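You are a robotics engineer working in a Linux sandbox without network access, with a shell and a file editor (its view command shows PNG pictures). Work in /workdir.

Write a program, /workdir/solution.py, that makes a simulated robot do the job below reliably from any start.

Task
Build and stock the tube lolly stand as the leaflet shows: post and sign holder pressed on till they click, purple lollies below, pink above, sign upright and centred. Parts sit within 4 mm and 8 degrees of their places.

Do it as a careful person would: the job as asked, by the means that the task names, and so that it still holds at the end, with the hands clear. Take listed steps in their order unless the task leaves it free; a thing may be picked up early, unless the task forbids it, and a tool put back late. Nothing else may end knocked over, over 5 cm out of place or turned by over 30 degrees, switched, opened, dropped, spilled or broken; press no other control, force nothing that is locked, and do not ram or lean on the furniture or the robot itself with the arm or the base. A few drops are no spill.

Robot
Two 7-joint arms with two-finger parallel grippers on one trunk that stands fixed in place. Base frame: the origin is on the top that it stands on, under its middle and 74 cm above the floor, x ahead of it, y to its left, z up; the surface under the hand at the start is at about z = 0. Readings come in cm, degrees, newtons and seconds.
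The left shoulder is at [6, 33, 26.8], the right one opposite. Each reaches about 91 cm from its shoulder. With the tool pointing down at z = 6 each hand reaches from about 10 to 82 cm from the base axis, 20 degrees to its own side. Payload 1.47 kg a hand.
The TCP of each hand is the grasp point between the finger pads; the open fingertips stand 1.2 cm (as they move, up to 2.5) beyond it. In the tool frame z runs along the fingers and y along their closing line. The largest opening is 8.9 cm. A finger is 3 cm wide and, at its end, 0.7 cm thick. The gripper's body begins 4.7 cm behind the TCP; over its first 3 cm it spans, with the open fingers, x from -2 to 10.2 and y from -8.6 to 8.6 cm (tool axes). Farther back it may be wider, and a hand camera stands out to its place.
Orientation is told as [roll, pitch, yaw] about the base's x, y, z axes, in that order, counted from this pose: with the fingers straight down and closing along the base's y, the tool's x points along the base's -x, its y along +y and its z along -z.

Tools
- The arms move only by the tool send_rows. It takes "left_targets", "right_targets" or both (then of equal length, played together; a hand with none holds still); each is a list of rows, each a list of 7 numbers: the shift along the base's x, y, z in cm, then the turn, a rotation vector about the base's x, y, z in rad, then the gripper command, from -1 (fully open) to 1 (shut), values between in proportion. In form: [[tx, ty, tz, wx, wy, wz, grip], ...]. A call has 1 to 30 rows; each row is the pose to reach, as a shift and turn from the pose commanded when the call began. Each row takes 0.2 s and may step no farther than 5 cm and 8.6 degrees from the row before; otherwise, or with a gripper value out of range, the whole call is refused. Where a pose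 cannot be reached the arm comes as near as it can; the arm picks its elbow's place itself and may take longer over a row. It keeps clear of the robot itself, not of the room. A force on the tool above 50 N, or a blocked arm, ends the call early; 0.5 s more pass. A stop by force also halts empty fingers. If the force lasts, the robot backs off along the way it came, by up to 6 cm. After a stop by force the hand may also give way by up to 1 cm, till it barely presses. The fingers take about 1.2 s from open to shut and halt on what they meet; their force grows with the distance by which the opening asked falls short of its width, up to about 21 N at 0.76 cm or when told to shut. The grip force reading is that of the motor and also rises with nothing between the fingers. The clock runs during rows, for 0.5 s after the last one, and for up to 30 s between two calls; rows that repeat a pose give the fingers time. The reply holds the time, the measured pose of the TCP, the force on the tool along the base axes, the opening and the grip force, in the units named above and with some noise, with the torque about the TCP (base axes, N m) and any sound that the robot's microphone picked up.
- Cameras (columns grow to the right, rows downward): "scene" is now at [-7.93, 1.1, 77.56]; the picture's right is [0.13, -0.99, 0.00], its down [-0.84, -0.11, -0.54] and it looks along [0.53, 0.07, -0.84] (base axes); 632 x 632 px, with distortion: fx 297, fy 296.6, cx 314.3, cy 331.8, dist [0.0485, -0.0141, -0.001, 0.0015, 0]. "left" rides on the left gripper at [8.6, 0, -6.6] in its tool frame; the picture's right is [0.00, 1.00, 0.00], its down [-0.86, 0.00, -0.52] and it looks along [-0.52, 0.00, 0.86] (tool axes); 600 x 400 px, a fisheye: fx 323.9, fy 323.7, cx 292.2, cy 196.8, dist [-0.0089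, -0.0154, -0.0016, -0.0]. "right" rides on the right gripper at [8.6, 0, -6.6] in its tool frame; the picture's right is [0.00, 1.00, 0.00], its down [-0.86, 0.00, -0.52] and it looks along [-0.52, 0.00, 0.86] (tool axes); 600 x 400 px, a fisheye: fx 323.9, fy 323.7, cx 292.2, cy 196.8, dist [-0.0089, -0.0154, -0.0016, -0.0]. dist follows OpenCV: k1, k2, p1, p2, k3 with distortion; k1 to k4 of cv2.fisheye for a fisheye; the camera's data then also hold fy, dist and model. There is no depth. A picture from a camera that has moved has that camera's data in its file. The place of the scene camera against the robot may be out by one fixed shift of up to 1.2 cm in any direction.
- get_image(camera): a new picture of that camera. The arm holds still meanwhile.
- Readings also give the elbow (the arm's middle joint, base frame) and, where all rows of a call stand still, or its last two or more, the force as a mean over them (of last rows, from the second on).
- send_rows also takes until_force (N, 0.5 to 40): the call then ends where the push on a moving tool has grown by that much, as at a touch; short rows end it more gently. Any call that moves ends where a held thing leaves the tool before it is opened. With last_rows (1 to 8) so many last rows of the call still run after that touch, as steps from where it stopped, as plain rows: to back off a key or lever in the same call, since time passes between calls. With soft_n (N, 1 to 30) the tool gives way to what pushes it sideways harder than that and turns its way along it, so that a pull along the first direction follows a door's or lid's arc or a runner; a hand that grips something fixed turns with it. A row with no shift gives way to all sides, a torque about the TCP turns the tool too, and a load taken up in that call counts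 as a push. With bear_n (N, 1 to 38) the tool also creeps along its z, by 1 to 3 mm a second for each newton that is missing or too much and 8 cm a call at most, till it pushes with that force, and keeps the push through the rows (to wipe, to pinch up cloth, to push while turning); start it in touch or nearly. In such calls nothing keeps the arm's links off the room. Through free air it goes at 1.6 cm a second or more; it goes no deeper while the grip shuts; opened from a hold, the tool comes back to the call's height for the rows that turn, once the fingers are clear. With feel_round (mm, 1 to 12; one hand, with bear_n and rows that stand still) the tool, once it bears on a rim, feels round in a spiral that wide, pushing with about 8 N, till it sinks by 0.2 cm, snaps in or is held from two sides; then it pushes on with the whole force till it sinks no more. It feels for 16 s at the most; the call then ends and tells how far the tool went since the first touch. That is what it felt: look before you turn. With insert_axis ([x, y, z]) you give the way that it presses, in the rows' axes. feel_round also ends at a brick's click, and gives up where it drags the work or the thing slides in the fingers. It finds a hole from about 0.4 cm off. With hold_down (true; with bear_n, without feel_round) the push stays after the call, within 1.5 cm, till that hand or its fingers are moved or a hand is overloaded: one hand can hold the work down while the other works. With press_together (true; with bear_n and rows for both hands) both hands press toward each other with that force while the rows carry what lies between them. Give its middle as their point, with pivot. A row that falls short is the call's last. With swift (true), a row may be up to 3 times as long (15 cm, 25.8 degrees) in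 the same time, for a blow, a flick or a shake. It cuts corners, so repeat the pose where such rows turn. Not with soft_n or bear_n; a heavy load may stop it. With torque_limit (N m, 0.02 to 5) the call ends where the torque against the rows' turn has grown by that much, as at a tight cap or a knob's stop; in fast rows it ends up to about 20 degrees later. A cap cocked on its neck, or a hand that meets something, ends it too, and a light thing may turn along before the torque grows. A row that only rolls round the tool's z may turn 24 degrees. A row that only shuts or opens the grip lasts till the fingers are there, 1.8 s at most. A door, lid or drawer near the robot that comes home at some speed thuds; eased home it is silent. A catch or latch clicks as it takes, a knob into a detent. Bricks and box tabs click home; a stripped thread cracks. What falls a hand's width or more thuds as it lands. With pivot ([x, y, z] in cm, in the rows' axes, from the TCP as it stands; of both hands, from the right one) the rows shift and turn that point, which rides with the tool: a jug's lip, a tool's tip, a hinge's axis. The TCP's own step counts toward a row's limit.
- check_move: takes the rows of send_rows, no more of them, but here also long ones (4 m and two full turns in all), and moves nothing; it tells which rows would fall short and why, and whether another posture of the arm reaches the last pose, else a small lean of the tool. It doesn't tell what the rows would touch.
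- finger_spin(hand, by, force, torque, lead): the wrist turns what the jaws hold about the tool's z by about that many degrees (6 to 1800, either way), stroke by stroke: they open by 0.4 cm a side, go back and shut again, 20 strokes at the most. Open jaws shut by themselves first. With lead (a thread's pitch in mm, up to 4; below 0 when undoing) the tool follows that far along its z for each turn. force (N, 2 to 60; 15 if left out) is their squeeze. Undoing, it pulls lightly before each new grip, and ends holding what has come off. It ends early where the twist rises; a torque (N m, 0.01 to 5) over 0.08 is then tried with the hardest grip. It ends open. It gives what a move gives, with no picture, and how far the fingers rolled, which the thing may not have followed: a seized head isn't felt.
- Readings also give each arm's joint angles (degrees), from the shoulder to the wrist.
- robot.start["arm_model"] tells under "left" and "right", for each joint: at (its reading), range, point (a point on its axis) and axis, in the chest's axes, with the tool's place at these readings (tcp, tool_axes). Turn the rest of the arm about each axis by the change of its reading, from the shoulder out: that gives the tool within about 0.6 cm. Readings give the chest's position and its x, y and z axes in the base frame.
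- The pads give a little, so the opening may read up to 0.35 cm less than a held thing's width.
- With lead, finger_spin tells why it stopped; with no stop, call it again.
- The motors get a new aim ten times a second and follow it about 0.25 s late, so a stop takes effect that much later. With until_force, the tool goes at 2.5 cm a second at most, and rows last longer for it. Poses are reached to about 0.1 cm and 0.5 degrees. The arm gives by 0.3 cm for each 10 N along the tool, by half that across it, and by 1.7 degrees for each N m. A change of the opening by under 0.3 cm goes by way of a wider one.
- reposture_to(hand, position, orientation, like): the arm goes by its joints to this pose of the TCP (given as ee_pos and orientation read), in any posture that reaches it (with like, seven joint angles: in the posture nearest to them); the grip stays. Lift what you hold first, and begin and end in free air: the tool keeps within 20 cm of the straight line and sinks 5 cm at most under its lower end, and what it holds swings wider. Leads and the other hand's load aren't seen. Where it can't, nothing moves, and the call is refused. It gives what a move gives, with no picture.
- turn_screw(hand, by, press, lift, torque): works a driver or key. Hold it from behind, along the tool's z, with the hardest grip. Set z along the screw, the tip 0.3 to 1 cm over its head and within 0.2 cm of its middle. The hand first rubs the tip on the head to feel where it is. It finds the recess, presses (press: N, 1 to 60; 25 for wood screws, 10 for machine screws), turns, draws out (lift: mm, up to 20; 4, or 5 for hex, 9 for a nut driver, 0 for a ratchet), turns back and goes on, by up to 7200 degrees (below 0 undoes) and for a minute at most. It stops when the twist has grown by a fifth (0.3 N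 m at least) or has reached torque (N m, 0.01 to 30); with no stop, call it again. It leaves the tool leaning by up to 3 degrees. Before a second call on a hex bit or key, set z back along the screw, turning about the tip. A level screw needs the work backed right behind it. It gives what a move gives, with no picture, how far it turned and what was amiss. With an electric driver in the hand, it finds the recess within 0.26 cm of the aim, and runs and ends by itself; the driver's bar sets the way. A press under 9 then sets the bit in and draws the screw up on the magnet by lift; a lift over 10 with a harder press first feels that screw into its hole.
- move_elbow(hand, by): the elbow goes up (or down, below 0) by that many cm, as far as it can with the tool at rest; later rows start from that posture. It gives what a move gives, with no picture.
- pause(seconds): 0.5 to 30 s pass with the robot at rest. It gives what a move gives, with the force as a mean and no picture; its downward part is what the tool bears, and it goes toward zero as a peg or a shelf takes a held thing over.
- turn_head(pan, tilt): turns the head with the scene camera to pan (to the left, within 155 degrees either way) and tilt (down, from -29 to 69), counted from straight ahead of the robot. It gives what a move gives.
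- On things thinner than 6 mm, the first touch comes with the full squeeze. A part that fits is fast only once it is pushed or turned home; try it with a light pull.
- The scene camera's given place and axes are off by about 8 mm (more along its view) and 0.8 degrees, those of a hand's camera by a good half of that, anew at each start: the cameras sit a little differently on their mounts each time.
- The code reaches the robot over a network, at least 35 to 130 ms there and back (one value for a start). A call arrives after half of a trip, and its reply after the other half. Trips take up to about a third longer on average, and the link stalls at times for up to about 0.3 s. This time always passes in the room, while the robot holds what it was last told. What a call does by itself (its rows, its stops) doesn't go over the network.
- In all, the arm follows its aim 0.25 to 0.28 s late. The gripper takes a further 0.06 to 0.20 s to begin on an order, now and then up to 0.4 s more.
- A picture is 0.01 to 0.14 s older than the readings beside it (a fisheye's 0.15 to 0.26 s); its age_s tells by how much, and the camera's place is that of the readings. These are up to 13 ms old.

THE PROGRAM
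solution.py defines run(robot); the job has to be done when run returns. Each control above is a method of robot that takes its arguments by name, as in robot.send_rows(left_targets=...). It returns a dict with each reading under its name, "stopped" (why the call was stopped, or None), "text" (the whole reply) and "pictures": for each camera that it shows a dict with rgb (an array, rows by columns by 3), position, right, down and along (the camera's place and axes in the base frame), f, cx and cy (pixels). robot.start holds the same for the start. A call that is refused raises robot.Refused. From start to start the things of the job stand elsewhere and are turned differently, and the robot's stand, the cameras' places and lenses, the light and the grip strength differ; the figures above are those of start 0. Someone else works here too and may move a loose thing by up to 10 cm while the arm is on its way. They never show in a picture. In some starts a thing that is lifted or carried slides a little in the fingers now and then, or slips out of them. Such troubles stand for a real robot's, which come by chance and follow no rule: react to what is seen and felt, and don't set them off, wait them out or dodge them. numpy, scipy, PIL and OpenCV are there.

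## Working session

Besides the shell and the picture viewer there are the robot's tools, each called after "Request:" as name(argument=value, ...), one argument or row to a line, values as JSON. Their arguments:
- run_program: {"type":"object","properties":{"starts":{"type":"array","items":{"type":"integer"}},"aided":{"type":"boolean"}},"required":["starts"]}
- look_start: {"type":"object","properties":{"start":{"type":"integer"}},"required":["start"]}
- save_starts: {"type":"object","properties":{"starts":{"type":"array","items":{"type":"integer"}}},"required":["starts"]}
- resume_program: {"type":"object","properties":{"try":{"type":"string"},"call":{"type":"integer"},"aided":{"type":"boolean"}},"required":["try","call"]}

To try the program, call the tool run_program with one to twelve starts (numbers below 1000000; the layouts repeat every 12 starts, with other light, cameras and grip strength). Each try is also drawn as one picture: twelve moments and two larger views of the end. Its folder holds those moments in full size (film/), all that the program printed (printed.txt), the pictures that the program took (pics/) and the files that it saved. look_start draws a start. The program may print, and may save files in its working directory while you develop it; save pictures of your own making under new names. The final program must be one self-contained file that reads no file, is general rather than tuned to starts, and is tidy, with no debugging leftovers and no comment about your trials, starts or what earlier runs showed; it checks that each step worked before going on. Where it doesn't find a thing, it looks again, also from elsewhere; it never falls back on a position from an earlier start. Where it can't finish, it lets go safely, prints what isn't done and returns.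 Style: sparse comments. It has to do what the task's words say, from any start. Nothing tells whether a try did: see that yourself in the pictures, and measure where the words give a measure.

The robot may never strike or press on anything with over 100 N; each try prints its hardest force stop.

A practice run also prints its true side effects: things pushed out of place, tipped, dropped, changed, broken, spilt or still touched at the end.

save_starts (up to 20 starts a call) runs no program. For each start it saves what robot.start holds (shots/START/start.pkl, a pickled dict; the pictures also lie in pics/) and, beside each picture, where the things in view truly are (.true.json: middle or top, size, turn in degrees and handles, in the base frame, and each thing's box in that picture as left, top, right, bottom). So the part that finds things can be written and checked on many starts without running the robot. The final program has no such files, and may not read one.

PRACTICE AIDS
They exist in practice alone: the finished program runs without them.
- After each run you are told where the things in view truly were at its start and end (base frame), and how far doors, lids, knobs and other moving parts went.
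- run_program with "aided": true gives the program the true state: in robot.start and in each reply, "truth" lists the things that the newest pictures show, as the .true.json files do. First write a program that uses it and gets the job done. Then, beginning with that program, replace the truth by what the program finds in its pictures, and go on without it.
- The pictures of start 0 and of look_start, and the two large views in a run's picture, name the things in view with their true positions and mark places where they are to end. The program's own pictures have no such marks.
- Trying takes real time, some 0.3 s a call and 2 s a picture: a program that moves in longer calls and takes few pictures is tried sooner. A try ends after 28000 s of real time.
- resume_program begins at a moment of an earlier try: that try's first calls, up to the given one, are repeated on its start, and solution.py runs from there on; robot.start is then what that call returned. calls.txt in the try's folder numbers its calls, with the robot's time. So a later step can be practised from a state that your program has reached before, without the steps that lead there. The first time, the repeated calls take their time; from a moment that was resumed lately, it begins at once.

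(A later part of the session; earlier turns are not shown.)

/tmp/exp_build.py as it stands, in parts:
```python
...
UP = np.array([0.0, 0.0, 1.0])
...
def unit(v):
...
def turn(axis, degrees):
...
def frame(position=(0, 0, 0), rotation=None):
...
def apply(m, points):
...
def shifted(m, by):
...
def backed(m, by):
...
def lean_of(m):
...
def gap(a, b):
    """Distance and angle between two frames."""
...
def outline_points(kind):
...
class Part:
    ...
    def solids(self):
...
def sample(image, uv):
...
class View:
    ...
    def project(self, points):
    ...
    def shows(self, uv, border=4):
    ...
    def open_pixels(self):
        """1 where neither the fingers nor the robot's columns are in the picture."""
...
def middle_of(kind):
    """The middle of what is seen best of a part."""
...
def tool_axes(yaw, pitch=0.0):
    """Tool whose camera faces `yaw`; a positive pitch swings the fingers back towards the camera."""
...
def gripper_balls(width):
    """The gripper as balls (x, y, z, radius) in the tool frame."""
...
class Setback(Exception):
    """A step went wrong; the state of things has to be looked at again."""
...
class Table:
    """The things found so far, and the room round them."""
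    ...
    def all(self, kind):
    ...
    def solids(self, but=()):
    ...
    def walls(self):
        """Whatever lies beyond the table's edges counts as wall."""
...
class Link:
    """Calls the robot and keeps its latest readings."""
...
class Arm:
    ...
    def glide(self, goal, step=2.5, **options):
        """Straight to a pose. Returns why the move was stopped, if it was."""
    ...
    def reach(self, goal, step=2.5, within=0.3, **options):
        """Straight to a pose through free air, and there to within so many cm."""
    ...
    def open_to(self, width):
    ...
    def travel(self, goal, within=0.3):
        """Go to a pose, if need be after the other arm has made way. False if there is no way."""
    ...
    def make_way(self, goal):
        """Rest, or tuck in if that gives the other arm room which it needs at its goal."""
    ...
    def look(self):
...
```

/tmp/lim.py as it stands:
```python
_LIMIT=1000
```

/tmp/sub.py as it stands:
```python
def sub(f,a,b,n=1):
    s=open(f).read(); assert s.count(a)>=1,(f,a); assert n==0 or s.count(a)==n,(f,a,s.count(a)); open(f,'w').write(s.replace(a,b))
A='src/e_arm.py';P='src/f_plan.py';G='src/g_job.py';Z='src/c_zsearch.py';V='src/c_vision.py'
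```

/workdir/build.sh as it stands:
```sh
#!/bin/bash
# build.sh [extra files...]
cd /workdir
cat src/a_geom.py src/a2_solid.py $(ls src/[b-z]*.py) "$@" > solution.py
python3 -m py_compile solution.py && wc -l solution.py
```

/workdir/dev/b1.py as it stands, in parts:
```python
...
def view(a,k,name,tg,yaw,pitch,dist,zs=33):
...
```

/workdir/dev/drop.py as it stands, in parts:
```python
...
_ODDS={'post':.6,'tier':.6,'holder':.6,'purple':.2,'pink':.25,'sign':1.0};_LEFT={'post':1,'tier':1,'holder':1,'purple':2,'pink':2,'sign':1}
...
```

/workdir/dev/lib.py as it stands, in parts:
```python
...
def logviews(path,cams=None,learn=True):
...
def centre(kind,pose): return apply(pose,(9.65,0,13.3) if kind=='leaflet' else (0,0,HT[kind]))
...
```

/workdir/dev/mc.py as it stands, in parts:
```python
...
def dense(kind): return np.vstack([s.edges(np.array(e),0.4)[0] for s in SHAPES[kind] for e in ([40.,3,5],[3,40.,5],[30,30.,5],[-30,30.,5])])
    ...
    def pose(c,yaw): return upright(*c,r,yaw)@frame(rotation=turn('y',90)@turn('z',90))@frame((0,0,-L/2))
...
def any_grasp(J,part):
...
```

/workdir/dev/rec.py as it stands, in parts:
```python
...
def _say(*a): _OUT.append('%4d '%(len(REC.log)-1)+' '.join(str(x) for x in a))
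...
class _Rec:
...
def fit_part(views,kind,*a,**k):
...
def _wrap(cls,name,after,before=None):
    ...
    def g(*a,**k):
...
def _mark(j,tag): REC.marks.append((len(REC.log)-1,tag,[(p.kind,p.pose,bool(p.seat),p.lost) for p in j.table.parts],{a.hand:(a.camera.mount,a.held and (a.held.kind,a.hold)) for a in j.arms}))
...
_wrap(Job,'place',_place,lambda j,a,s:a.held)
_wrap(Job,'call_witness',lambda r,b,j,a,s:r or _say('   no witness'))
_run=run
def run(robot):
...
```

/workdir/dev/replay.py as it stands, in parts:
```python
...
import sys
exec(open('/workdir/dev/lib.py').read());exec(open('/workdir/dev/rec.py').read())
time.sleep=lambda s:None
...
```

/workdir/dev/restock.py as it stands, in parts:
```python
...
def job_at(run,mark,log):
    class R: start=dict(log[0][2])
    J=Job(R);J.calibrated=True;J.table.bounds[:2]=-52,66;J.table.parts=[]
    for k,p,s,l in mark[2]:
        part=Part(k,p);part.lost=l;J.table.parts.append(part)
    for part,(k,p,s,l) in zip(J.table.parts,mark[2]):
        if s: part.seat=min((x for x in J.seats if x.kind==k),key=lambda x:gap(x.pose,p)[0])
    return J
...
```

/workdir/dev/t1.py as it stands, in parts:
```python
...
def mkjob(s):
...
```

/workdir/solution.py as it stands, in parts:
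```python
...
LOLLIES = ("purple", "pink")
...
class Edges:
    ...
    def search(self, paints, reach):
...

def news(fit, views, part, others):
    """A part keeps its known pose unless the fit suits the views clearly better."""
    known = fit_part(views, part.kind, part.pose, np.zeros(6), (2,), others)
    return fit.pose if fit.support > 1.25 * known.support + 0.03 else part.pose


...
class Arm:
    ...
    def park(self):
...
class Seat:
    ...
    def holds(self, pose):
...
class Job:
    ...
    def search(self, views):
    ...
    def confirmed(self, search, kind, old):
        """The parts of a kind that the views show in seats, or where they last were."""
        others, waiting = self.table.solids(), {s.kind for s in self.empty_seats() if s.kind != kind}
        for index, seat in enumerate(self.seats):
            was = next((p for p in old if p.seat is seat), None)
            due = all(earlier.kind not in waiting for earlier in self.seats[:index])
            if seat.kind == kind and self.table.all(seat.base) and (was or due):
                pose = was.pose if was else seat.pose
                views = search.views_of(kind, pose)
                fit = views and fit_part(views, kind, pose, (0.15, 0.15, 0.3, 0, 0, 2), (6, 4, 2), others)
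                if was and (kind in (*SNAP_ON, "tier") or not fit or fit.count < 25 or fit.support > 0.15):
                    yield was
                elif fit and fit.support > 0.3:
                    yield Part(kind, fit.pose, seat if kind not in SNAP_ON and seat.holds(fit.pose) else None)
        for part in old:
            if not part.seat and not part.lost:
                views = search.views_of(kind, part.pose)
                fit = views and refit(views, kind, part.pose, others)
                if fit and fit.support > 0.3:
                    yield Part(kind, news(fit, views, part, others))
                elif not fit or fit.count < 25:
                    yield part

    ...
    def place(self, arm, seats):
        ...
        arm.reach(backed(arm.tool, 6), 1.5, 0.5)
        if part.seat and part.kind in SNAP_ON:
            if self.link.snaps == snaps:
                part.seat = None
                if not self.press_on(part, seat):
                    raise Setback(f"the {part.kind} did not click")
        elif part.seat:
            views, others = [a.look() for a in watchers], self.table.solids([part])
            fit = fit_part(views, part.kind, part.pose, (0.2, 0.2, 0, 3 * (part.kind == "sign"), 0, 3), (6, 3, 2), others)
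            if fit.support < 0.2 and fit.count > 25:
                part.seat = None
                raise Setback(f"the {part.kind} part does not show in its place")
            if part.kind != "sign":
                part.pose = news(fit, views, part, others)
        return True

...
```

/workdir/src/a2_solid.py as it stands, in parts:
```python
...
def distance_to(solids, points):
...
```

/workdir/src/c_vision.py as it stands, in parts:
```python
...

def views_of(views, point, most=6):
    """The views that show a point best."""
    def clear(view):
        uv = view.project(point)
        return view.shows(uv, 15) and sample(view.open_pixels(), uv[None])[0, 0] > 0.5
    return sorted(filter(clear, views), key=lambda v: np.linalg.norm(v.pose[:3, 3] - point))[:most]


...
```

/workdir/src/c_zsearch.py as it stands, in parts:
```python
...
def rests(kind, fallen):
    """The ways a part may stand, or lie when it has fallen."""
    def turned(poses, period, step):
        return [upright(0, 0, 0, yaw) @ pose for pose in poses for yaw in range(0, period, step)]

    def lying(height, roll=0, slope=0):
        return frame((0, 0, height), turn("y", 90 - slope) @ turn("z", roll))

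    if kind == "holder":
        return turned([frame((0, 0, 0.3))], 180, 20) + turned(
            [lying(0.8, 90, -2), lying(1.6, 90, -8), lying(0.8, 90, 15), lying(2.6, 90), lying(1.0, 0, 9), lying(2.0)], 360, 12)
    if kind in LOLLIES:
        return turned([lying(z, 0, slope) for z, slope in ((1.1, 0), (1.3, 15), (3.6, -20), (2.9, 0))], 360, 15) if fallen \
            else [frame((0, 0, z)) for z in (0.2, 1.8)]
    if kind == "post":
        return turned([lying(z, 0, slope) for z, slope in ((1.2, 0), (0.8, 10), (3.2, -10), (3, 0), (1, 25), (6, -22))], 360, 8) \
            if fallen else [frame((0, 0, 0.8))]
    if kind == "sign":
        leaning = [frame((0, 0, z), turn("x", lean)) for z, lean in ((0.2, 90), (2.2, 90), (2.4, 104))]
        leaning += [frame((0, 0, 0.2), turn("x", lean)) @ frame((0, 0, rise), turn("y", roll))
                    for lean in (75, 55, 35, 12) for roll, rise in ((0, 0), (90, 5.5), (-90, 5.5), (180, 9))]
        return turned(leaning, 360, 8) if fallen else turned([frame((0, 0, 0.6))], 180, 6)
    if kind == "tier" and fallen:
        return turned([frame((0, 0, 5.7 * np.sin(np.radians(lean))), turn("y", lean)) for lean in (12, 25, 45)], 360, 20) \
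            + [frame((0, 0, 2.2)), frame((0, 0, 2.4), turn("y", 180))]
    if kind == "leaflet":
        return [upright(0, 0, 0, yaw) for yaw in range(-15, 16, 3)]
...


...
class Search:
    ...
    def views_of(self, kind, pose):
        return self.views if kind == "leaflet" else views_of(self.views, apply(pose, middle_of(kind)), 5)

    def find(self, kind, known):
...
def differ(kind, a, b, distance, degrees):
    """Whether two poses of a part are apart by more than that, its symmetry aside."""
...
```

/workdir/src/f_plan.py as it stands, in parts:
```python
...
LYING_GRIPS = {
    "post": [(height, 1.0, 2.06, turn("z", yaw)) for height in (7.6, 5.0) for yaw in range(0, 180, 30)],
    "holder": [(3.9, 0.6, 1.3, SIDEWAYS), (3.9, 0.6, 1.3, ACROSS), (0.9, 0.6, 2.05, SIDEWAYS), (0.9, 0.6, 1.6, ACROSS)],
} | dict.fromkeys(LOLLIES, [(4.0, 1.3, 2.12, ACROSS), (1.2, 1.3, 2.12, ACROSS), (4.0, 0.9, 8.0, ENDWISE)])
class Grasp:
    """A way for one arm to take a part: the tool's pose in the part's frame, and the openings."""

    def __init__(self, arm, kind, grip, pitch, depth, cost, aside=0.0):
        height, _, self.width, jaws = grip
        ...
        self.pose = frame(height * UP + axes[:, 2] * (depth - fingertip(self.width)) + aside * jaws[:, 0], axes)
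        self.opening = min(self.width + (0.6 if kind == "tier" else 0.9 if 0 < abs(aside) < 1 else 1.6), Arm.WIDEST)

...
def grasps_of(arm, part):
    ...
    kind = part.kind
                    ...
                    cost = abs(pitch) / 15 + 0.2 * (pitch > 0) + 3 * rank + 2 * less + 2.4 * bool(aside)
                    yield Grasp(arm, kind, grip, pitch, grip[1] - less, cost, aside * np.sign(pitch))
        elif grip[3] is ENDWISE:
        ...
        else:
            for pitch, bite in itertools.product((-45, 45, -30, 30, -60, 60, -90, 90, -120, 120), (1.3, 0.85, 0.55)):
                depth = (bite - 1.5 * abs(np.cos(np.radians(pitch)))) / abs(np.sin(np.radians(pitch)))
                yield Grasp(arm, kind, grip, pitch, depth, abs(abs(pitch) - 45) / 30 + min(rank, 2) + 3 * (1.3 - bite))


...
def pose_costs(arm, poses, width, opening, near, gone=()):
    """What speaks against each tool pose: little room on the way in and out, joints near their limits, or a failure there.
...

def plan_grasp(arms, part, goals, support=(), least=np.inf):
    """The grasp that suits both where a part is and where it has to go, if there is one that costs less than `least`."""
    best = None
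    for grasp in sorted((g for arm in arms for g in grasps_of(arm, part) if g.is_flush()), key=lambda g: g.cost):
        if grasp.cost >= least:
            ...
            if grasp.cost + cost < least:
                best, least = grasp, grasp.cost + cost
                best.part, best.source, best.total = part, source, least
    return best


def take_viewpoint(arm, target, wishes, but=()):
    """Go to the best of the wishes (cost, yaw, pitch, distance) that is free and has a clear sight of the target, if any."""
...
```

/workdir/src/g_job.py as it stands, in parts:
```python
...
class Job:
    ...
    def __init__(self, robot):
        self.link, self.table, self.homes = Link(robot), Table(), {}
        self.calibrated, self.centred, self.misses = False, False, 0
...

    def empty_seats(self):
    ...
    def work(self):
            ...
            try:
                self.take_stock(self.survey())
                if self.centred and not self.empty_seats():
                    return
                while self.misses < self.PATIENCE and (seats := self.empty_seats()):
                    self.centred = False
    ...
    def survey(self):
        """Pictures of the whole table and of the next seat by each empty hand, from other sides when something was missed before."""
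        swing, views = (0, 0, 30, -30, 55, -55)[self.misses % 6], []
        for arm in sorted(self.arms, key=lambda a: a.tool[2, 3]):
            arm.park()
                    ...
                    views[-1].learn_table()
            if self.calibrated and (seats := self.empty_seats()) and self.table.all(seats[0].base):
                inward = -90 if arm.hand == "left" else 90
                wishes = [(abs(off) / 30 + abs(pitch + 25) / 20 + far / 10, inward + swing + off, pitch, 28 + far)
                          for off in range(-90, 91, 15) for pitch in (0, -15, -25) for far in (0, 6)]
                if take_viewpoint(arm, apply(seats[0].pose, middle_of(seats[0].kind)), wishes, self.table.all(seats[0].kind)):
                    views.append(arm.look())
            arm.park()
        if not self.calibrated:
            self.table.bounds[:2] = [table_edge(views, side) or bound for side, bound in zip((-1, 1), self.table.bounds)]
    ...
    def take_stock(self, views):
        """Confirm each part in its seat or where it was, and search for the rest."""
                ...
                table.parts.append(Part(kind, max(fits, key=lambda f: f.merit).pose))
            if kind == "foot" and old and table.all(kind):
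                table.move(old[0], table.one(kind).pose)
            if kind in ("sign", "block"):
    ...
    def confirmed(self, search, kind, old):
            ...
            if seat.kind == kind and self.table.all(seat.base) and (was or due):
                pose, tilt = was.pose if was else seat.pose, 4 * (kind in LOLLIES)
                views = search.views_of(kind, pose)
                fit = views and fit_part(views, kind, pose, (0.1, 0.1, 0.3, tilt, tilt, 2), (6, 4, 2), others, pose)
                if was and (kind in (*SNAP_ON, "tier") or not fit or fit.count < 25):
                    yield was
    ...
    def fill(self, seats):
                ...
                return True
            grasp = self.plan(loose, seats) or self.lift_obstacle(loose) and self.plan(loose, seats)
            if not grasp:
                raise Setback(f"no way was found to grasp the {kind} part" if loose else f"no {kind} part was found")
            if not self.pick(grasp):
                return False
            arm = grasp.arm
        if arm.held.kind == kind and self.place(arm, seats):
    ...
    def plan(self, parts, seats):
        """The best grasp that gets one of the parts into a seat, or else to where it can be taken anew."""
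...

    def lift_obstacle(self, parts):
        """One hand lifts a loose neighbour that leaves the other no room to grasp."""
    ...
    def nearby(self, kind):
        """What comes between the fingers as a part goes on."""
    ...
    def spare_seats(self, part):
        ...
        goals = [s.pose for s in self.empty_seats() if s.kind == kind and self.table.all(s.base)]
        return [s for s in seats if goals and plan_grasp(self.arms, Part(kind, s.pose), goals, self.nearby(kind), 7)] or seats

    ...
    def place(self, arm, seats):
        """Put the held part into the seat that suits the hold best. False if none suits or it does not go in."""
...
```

```bash
cd /workdir && cp -r src keep/src_0815 && cat > /tmp/e.py <<'E'
exec(open('/tmp/sub.py').read())
sub(P,'''    def __init__(self, arm, kind, grip, pitch, depth, cost, aside=0.0):''','''    def __init__(self, arm, kind, grip, pitch, depth, cost, aside=0.0, slack=1.6):''')
sub(P,'''(0.6 if kind == "tier" else 0.9 if 0 < abs(aside) < 1 else 1.6), Arm.WIDEST)''','''(0.6 if kind == "tier" else slack), Arm.WIDEST)''')
sub(P,'''cost, aside * np.sign(pitch))''','''cost, aside * np.sign(pitch), 0.9 if less == 0.3 else 1.6)''')
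sub(P,'''            for pitch, bite in itertools.product((-45, 45, -30, 30, -60, 60, -90, 90, -120, 120), (1.3, 0.85, 0.55)):
                depth = (bite - 1.5 * abs(np.cos(np.radians(pitch)))) / abs(np.sin(np.radians(pitch)))
                yield Grasp(arm, kind, grip, pitch, depth, abs(abs(pitch) - 45) / 30 + min(rank, 2) + 3 * (1.3 - bite))
''','''            for pitch in (-45, 45, -30, 30, -60, 60, -90, 90, -120, 120):
                for bite, slack in ((1.3, 1.6), (0.85, 1.6), (0.55, 1.6), (0.55, 0.7)):
                    depth = (bite - 1.5 * abs(np.cos(np.radians(pitch)))) / abs(np.sin(np.radians(pitch)))
                    cost = abs(abs(pitch) - 45) / 30 + min(rank, 2) + 3 * (1.3 - bite) + 3 * (1.6 - slack)
                    yield Grasp(arm, kind, grip, pitch, depth, cost, 0, slack)
''')
sub(P,'''def plan_grasp(arms, part, goals, support=(), least=np.inf):
    """The grasp that suits both where a part is and where it has to go, if there is one that costs less than `least`."""
    best = None
''','''def better_grasps(arms, part, goals, support=(), least=np.inf):
    """Ever cheaper grasps, from below `least`, that suit both where a part is and where it has to go."""
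''')
sub(P,'''                best, least = grasp, grasp.cost + cost
                best.part, best.source, best.total = part, source, least
    return best
''','''                least = grasp.cost + cost
                grasp.part, grasp.source, grasp.total = part, source, least
                yield grasp


def plan_grasp(*wishes):
    return min(better_grasps(*wishes), key=lambda grasp: grasp.total, default=None)


def plan_shove(arms, part):
    """A push along a lying part with shut fingers, to where it can be grasped: cost, arm, first tool pose and shift."""
    here, table, tips = part.pose, arms[0].table, gripper_balls(0)[:, :3][gripper_balls(0)[:, 3] < 0.5]
    points, others = apply(here, outline_points(part.kind)), table.solids([part]) + table.walls()
    axis, options = unit(here[:3, 2] * (1, 1, 0)), []
    for way in (axis, -axis):
        lane = frame(points.mean(0) + way * ((points - points.mean(0)) @ way).min(), np.c_[way, np.cross(UP, way), UP])
        starts = []
        for yaw, pitch, roll in itertools.product(range(0, 360, 30), range(-60, 61, 20), (-25, 0, 25)):
            axes = tool_axes(yaw, pitch) @ turn("x", roll)
            x, y, z = (tips @ axes.T).T
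            starts += [lane @ frame((-1.0 - x.max(), aside - y.mean(), -0.2 - z.min()), axes) for aside in (-0.8, 0, 0.8)]
        leans = np.array([180 - lean_of(start) for start in starts])
        costs = [leans / 15 + pose_costs(arm, starts, 0, 0, [part]) for arm in arms]
        for length in (3, 6, 9, 12, 16):
            if min(distance_to(others, points + way * t).min() for t in np.linspace(0, length, 9)) < -0.3:
                break
            part.pose = shifted(here, way * length)
            free = any(better_grasps(arms, part, [part.pose]))
            part.pose = here
            for arm, cost in zip(arms, costs):
                alive = np.nonzero(np.isfinite(cost))[0]
                cost[alive] += pose_costs(arm, [shifted(starts[i], way * (length + 0.6)) for i in alive], 0, 0, [], [part]) / 3
                if free and np.isfinite(cost.min()):
                    options.append((cost.min() - min(length, 9), arm, starts[cost.argmin()], way * (length + 0.6)))
    return min(options, key=lambda option: option[0], default=None)
''')
sub(G,'''goals and plan_grasp(self.arms, Part(kind, s.pose), goals, self.nearby(kind), 7)]''','''goals and any(better_grasps(self.arms, Part(kind, s.pose), goals, self.nearby(kind), 7))]''')
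E
python3 /tmp/e.py && cat > dev/mc2.py <<'E'
exec(open('/workdir/dev/mc.py').read().split("if __name__=='__main__'")[0])
def load(case):
    s,parts,i=case;R,J=mkjob(s);J.table.parts=[Part(k,p,J.seats[x] if x is not None else None) for k,p,x in parts];return R,J,J.table.parts[i]
if __name__=='__main__':
  for n,case in enumerate(pickle.load(open(sys.argv[1],'rb'))):
    R,J,part=load(case);c=centre(part.kind,part.pose)
    if c[0]>56 or c[1]>59 or c[1]<-49: continue
    near=sorted((distance_to(p.solids(),apply(part.pose,dense(part.kind))).min(),p.kind) for p in J.table.parts if p is not part)[:3]
    t=time.time();g=any_grasp(J,part);sh=None if g else plan_shove(J.arms,part)
    print(n,case[0],c[:2].round(),' '.join('%s %.1f'%(k,d) for d,k in near),'=> grasp %.0f'%(g[1]+g[0].cost) if g else '=> shove %.0f %s %s'%(sh[0],sh[1].hand,sh[3].round()[:2]) if sh else '=> NONE','%.0fs'%(time.time()-t),flush=True)
E
export OMP_NUM_THREADS=1 OPENBLAS_NUM_THREADS=1; (timeout 570 python3 dev/mc2.py /tmp/mc_purple_1.pkl > /tmp/m1.txt 2>&1 &  timeout 570 python3 dev/mc2.py /tmp/mc_pink_1.pkl > /tmp/m2.txt 2>&1; wait); cat /tmp/m1.txt /tmp/m2.txt
```

```text
0 0 [38.  6.] foot 0.0 purple 1.2 tier 5.0 => shove -3 left [10. -0.] 15s
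1 0 [49.  8.] leaflet 0.1 foot 5.0 tier 8.3 => shove 0 left [  0. -17.] 17s
3 1 [6. 2.] block 9.8 holder 13.6 post 14.5 => shove 0 left [-4.  6.] 12s
5 2 [46. 22.] leaflet 0.2 foot 3.7 purple 6.7 => shove -1 left [ 0. 10.] 20s
7 2 [11. 26.] tier 4.6 block 7.8 post 11.0 => shove 1 left [3. 2.] 14s
8 3 [49. 16.] leaflet 0.1 foot 4.6 tray 5.9 => shove 1 left [ 1. 10.] 17s
9 4 [43.  3.] foot 0.0 purple 1.1 leaflet 6.7 => shove -2 right [2. 9.] 8s
11 6 [23. 11.] block 0.0 holder 1.5 post 2.2 => NONE 10s
12 6 [25. 39.] tray 0.0 tier 13.2 holder 15.6 => shove 10 right [0. 4.] 11s
13 6 [48. 19.] leaflet 0.2 tier 5.8 foot 9.4 => shove -3 left [ 0. 10.] 17s
15 7 [ 2. 56.] tray 27.1 block 31.5 post 33.4 => grasp 13 3s
18 8 [34.  2.] foot 0.1 purple 1.5 block 7.3 => grasp 11 1s
19 8 [50.  6.] leaflet 0.2 foot 3.4 purple 6.6 => grasp 13 1s
20 8 [41. 33.] tray 0.0 purple 13.9 leaflet 19.0 => shove -4 left [  0. -10.] 17s
21 9 [21. 22.] tier 0.0 purple 1.6 tray 3.5 => grasp 16 1s
22 9 [45. 12.] leaflet 0.0 foot 2.8 purple 5.1 => NONE 14s
23 9 [14. 32.] tier 4.5 tray 5.1 purple 8.7 => shove 1 left [2. 9.] 15s
24 9 [26. 20.] purple 0.0 tier 0.6 tray 5.6 => grasp 17 1s
25 10 [51. 18.] leaflet 0.0 foot 7.3 tier 7.7 => shove 0 left [-0. 10.] 15s
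26 10 [10. 40.] tray 12.3 holder 17.0 tier 22.8 => shove -0 left [ 7. -7.] 16s
28 11 [30. 16.] foot 0.0 purple 1.4 tier 7.7 => shove -3 left [-9. -4.] 15s
29 11 [38. 30.] tray 0.0 purple 0.3 purple 8.8 => grasp 13 1s
30 11 [49. 15.] leaflet 0.2 foot 3.9 purple 4.9 => grasp 14 1s
0 0 [ 35. -14.] foot 0.0 purple 1.1 tray 3.3 => shove -3 right [-10.   0.] 13s
1 0 [ 41. -18.] tray 0.0 foot 1.5 purple 3.3 => NONE 8s
2 0 [ 31. -12.] foot 0.0 tray 2.3 purple 2.3 => shove 1 right [ 7. -7.] 13s
3 0 [ 25. -21.] tray 0.1 pink 2.4 sign 3.2 => NONE 15s
4 1 [36. -6.] rest 0.0 foot 0.2 purple 1.8 => NONE 8s
6 1 [ 12. -27.] tray 10.6 sign 18.9 rest 20.0 => shove -0 right [ 7. -6.] 14s
7 2 [  2. -11.] rest 16.4 block 17.9 sign 18.6 => grasp 11 2s
8 2 [ 3. -5.] block 11.9 pink 12.8 rest 12.8 => shove 3 left [3. 3.] 11s
10 3 [35. -8.] pink 0.0 foot 1.1 purple 1.9 => NONE 4s
12 4 [26.  1.] foot 0.0 purple 1.7 block 3.4 => shove 0 left [ 4. -9.] 11s
13 4 [51. -3.] leaflet 0.1 foot 8.0 purple 9.3 => shove 4 right [-0. 17.] 18s
16 6 [34. -8.] foot 0.0 purple 1.3 purple 6.3 => shove -3 right [10. -1.] 13s
17 6 [6. 2.] block 9.6 rest 10.2 sign 12.2 => grasp 13 1s
18 7 [ 11. -27.] tray 11.4 sign 20.7 rest 22.2 => shove 0 right [ 7. -7.] 13s
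19 7 [16.  0.] rest 0.0 sign 2.0 block 5.9 => shove -4 right [2. 9.] 13s
20 7 [31.  1.] foot 0.0 purple 2.1 purple 4.6 => grasp 14 1s
21 8 [ 50. -26.] leaflet 0.1 tray 9.5 foot 10.6 => shove -0 right [ -0. -10.] 16s
22 8 [ 41. -34.] tray 0.1 leaflet 9.0 foot 15.6 => shove -4 right [ -0. -10.] 14s
23 9 [ 14. -30.] rest 7.9 sign 8.1 tray 9.5 => shove 1 right [-4.  9.] 16s
24 9 [ 45. -11.] leaflet 0.1 foot 6.2 purple 10.0 => shove 1 left [ -0. -10.] 16s
25 9 [31. -6.] foot 0.0 purple 1.2 purple 6.3 => grasp 15 1s
26 9 [27. -4.] foot 0.0 purple 1.9 purple 4.6 => grasp 16 1s
27 10 [ 25. -15.] rest 0.0 tray 0.4 sign 2.1 => NONE 13s
28 10 [ 42. -22.] tray 0.1 pink 3.8 pink 4.4 => NONE 13s
29 11 [ 48. -13.] leaflet 0.0 tray 5.8 foot 12.2 => shove -1 right [ -1. -10.] 15s
```

```bash
cd /workdir && grep -n "def plan_shove" -A3 src/f_plan.py | head -5; grep -n "def shove\|vanished" src/g_job.py
```

```text
117:def plan_shove(arms, part):
118-    """A push along a lying part with shut fingers, to where it can be grasped: cost, arm, first tool pose and shift."""
119-    here, table, tips = part.pose, arms[0].table, gripper_balls(0)[:, :3][gripper_balls(0)[:, 3] < 0.5]
120-    points, others = apply(here, outline_points(part.kind)), table.solids([part]) + table.walls()
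```

```bash
cd /workdir && grep -h -c "missing \[\]" runs/03*/dev.txt | paste -sd+ | bc; grep "missing \['" runs/03*/dev.txt runs/04*/dev.txt | sed 's/runs.//; s/.dev.txt: *[0-9]* */ /; s/empty.*//' | uniq -c
```

```text
      1 038_start79 missing ['post'] 
      9 040_start84 missing ['holder'] 
      9 040_start85 missing ['sign'] 
      1 040_start87 missing ['purple'] 
      4 040_start88 missing ['sign'] bash: bc: command not found
```

```bash
cd /workdir && cat > /tmp/e.py <<'E'
exec(open('/tmp/sub.py').read())
sub(G,'''self.link, self.table, self.homes = Link(robot), Table(), {}''','''self.link, self.table, self.homes, self.missing = Link(robot), Table(), {}, {}''')
sub(G,'''                self.take_stock(self.survey())
''','''                self.take_stock(self.survey())
                if self.missing and self.misses < 3:
                    raise Setback(f"the {' and the '.join(self.missing)} could not be found")
''')
sub(G,'''        """Pictures of the whole table and of the next seat by each empty hand, from other sides when something was missed before."""
        swing, views = (0, 0, 30, -30, 55, -55)[self.misses % 6], []
''','''        """Pictures by each empty hand: the whole table, the next seat and where things went astray. From other sides after a miss."""
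        swing, views = (0, 0, 30, -30, 55, -55)[self.misses % 6], []
        astray = [p for p in self.table.parts if p.lost] + sum(self.missing.values(), [])
        spots = [((*p.pose[:2, 3], 3), side) for p in astray[:2] for side in (-45, 45)]
        spots += [(apply(s.pose, middle_of(s.kind)), 0) for s in self.empty_seats()[:1] if self.calibrated and self.table.all(s.base)]
''')
sub(G,'''            if self.calibrated and (seats := self.empty_seats()) and self.table.all(seats[0].base):
                inward = -90 if arm.hand == "left" else 90
                wishes = [(abs(off) / 30 + abs(pitch + 25) / 20 + far / 10, inward + swing + off, pitch, 28 + far)
                          for off in range(-90, 91, 15) for pitch in (0, -15, -25) for far in (0, 6)]
                if take_viewpoint(arm, apply(seats[0].pose, middle_of(seats[0].kind)), wishes, self.table.all(seats[0].kind)):
                    views.append(arm.look())
''','''            inward = -90 if arm.hand == "left" else 90
            for spot, side in spots:
                wishes = [(abs(off) / 30 + abs(pitch + 25) / 20 + far / 10, inward + side + swing + off, pitch, 28 + far)
                          for off in range(-90, 91, 15) for pitch in (0, -15, -25) for far in (0, 6, 14)]
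                if take_viewpoint(arm, np.array(spot), wishes, [p for p in self.table.parts if gap(p.pose, frame(spot))[0] < 8]):
                    views.append(arm.look())
''')
sub(G,'''            if kind == "foot" and old and table.all(kind):
''','''            gone = [p for p in old if all(differ(kind, p.pose, q.pose, 1.5, 180) for q in table.all(kind))]
            gone += self.missing.pop(kind, [])
            if len(table.all(kind)) < count:
                self.missing[kind] = gone
            if kind == "foot" and old and table.all(kind):
''')
sub(G,'''            grasp = self.plan(loose, seats) or self.lift_obstacle(loose) and self.plan(loose, seats)
            if not grasp:
''','''            grasp = self.plan(loose, seats)
            if not grasp and any(self.shove(part) for part in loose):
                return False
            grasp = grasp or self.lift_obstacle(loose) and self.plan(loose, seats)
            if not grasp:
''')
sub(G,'''    def lift_obstacle(self, parts):''','''    def shove(self, part):
        """Push a lying part out of a tight place. False if there is no way to."""
        if part.kind not in LYING_GRIPS or lean_of(part.pose) < 60 or not (plan := plan_shove(self.arms, part)):
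            return False
        _, arm, start, shift = plan
        arm.other.make_way(start)
        arm.shunned.append(start)
        arm.open_to(0)
        if arm.travel(backed(start, 7)):
            arm.reach(backed(start, 4), within=0.2)
            if not arm.glide(start, 0.5, until_force=3):
                arm.glide(shifted(start, shift), 0.5, until_force=4)
                part.pose = shifted(part.pose, unit(shift) * max(gap(arm.tool, start)[0] - 0.6, 0))
                arm.glide(shifted(arm.tool, -0.5 * unit(shift)))
            arm.reach(backed(arm.tool, 7), 1.5, 0.5)
        return True

    def lift_obstacle(self, parts):''')
sub(V,'''def views_of(views, point, most=6):
    """The views that show a point best."""
    def clear(view):
        uv = view.project(point)
        return view.shows(uv, 15) and sample(view.open_pixels(), uv[None])[0, 0] > 0.5
    return sorted(filter(clear, views), key=lambda v: np.linalg.norm(v.pose[:3, 3] - point))[:most]
''','''def views_of(views, point, most=6, facing=None):
    """The views that show a point best, or a face there."""
    def clear(view):
        uv = view.project(point)
        return view.shows(uv, 15) and sample(view.open_pixels(), uv[None])[0, 0] > 0.5

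    def size(view):
        sight = point - view.pose[:3, 3]
        return (1 if facing is None else abs(unit(sight) @ facing)) / np.linalg.norm(sight)
    return sorted(filter(clear, views), key=size, reverse=True)[:most]
''')
sub(Z,'''        return self.views if kind == "leaflet" else views_of(self.views, apply(pose, middle_of(kind)), 5)
''','''        facing = pose[:3, 1] if kind == "sign" else None
        return self.views if kind == "leaflet" else views_of(self.views, apply(pose, middle_of(kind)), 5, facing)
''')
sub(Z,'''for z, lean in ((0.2, 90), (2.2, 90), (2.4, 104))]''','''for z, lean in ((0.6, 7), (0.2, 90), (2.2, 90), (2.4, 104))]''')
E
python3 /tmp/e.py && sed -i 's/J.table.bounds\[:2\]=-52,66/J.table.bounds[:2]=-52,62/' dev/restock.py && python3 dev/restock.py 040_start88:1054 040_start88:1166 040_start88:966 040_start85:2000 040_start87:2000 2>&1 | cut -c1-150
```

```text
== 040_start88 1054 15 views 10s missing [] empty 4
    sign  [ 24.59 -12.59   0.72] lean 8 [-0.01 -0.03  0.08 -0.14 -0.15]
    pink  [ 37.93 -10.28   1.19] lean 91 [-0.06  0.02  0.04  0.    0.79]
    pink  [ 20.12 -10.1    1.18] lean 91 [ 0.08 -0.05  0.03  0.    0.73]
== 040_start88 1166 17 views 8s missing ['sign'] empty 2
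    pink  [ 20.12 -10.09   1.18] lean 91 [ 0.08 -0.05  0.03  0.    0.73]
== 040_start88 966 15 views 8s missing [] empty 5
    pink  [ 37.93 -10.28   1.19] lean 91 [-0.06  0.01  0.04  0.    0.74]
    pink  [32.53 -6.79  1.12] lean 90 [0.02 0.06 0.02 0.   0.09]
== 040_start85 859 15 views 7s missing [] empty 1
    sign  [35.14 -2.46  5.5 ] lean 90 [-0.16 -0.1   0.02 36.59 -0.29]
    purple seated [35.22  0.21  1.8 ] lean 0 [-0.58  0.41  0.    0.    0.  ]
== 040_start87 898 15 views 4s missing [] empty 1
    sign  [30.72 -6.51  0.34] lean 91 [-0.05 -0.07  0.06 -0.43  1.06]
```

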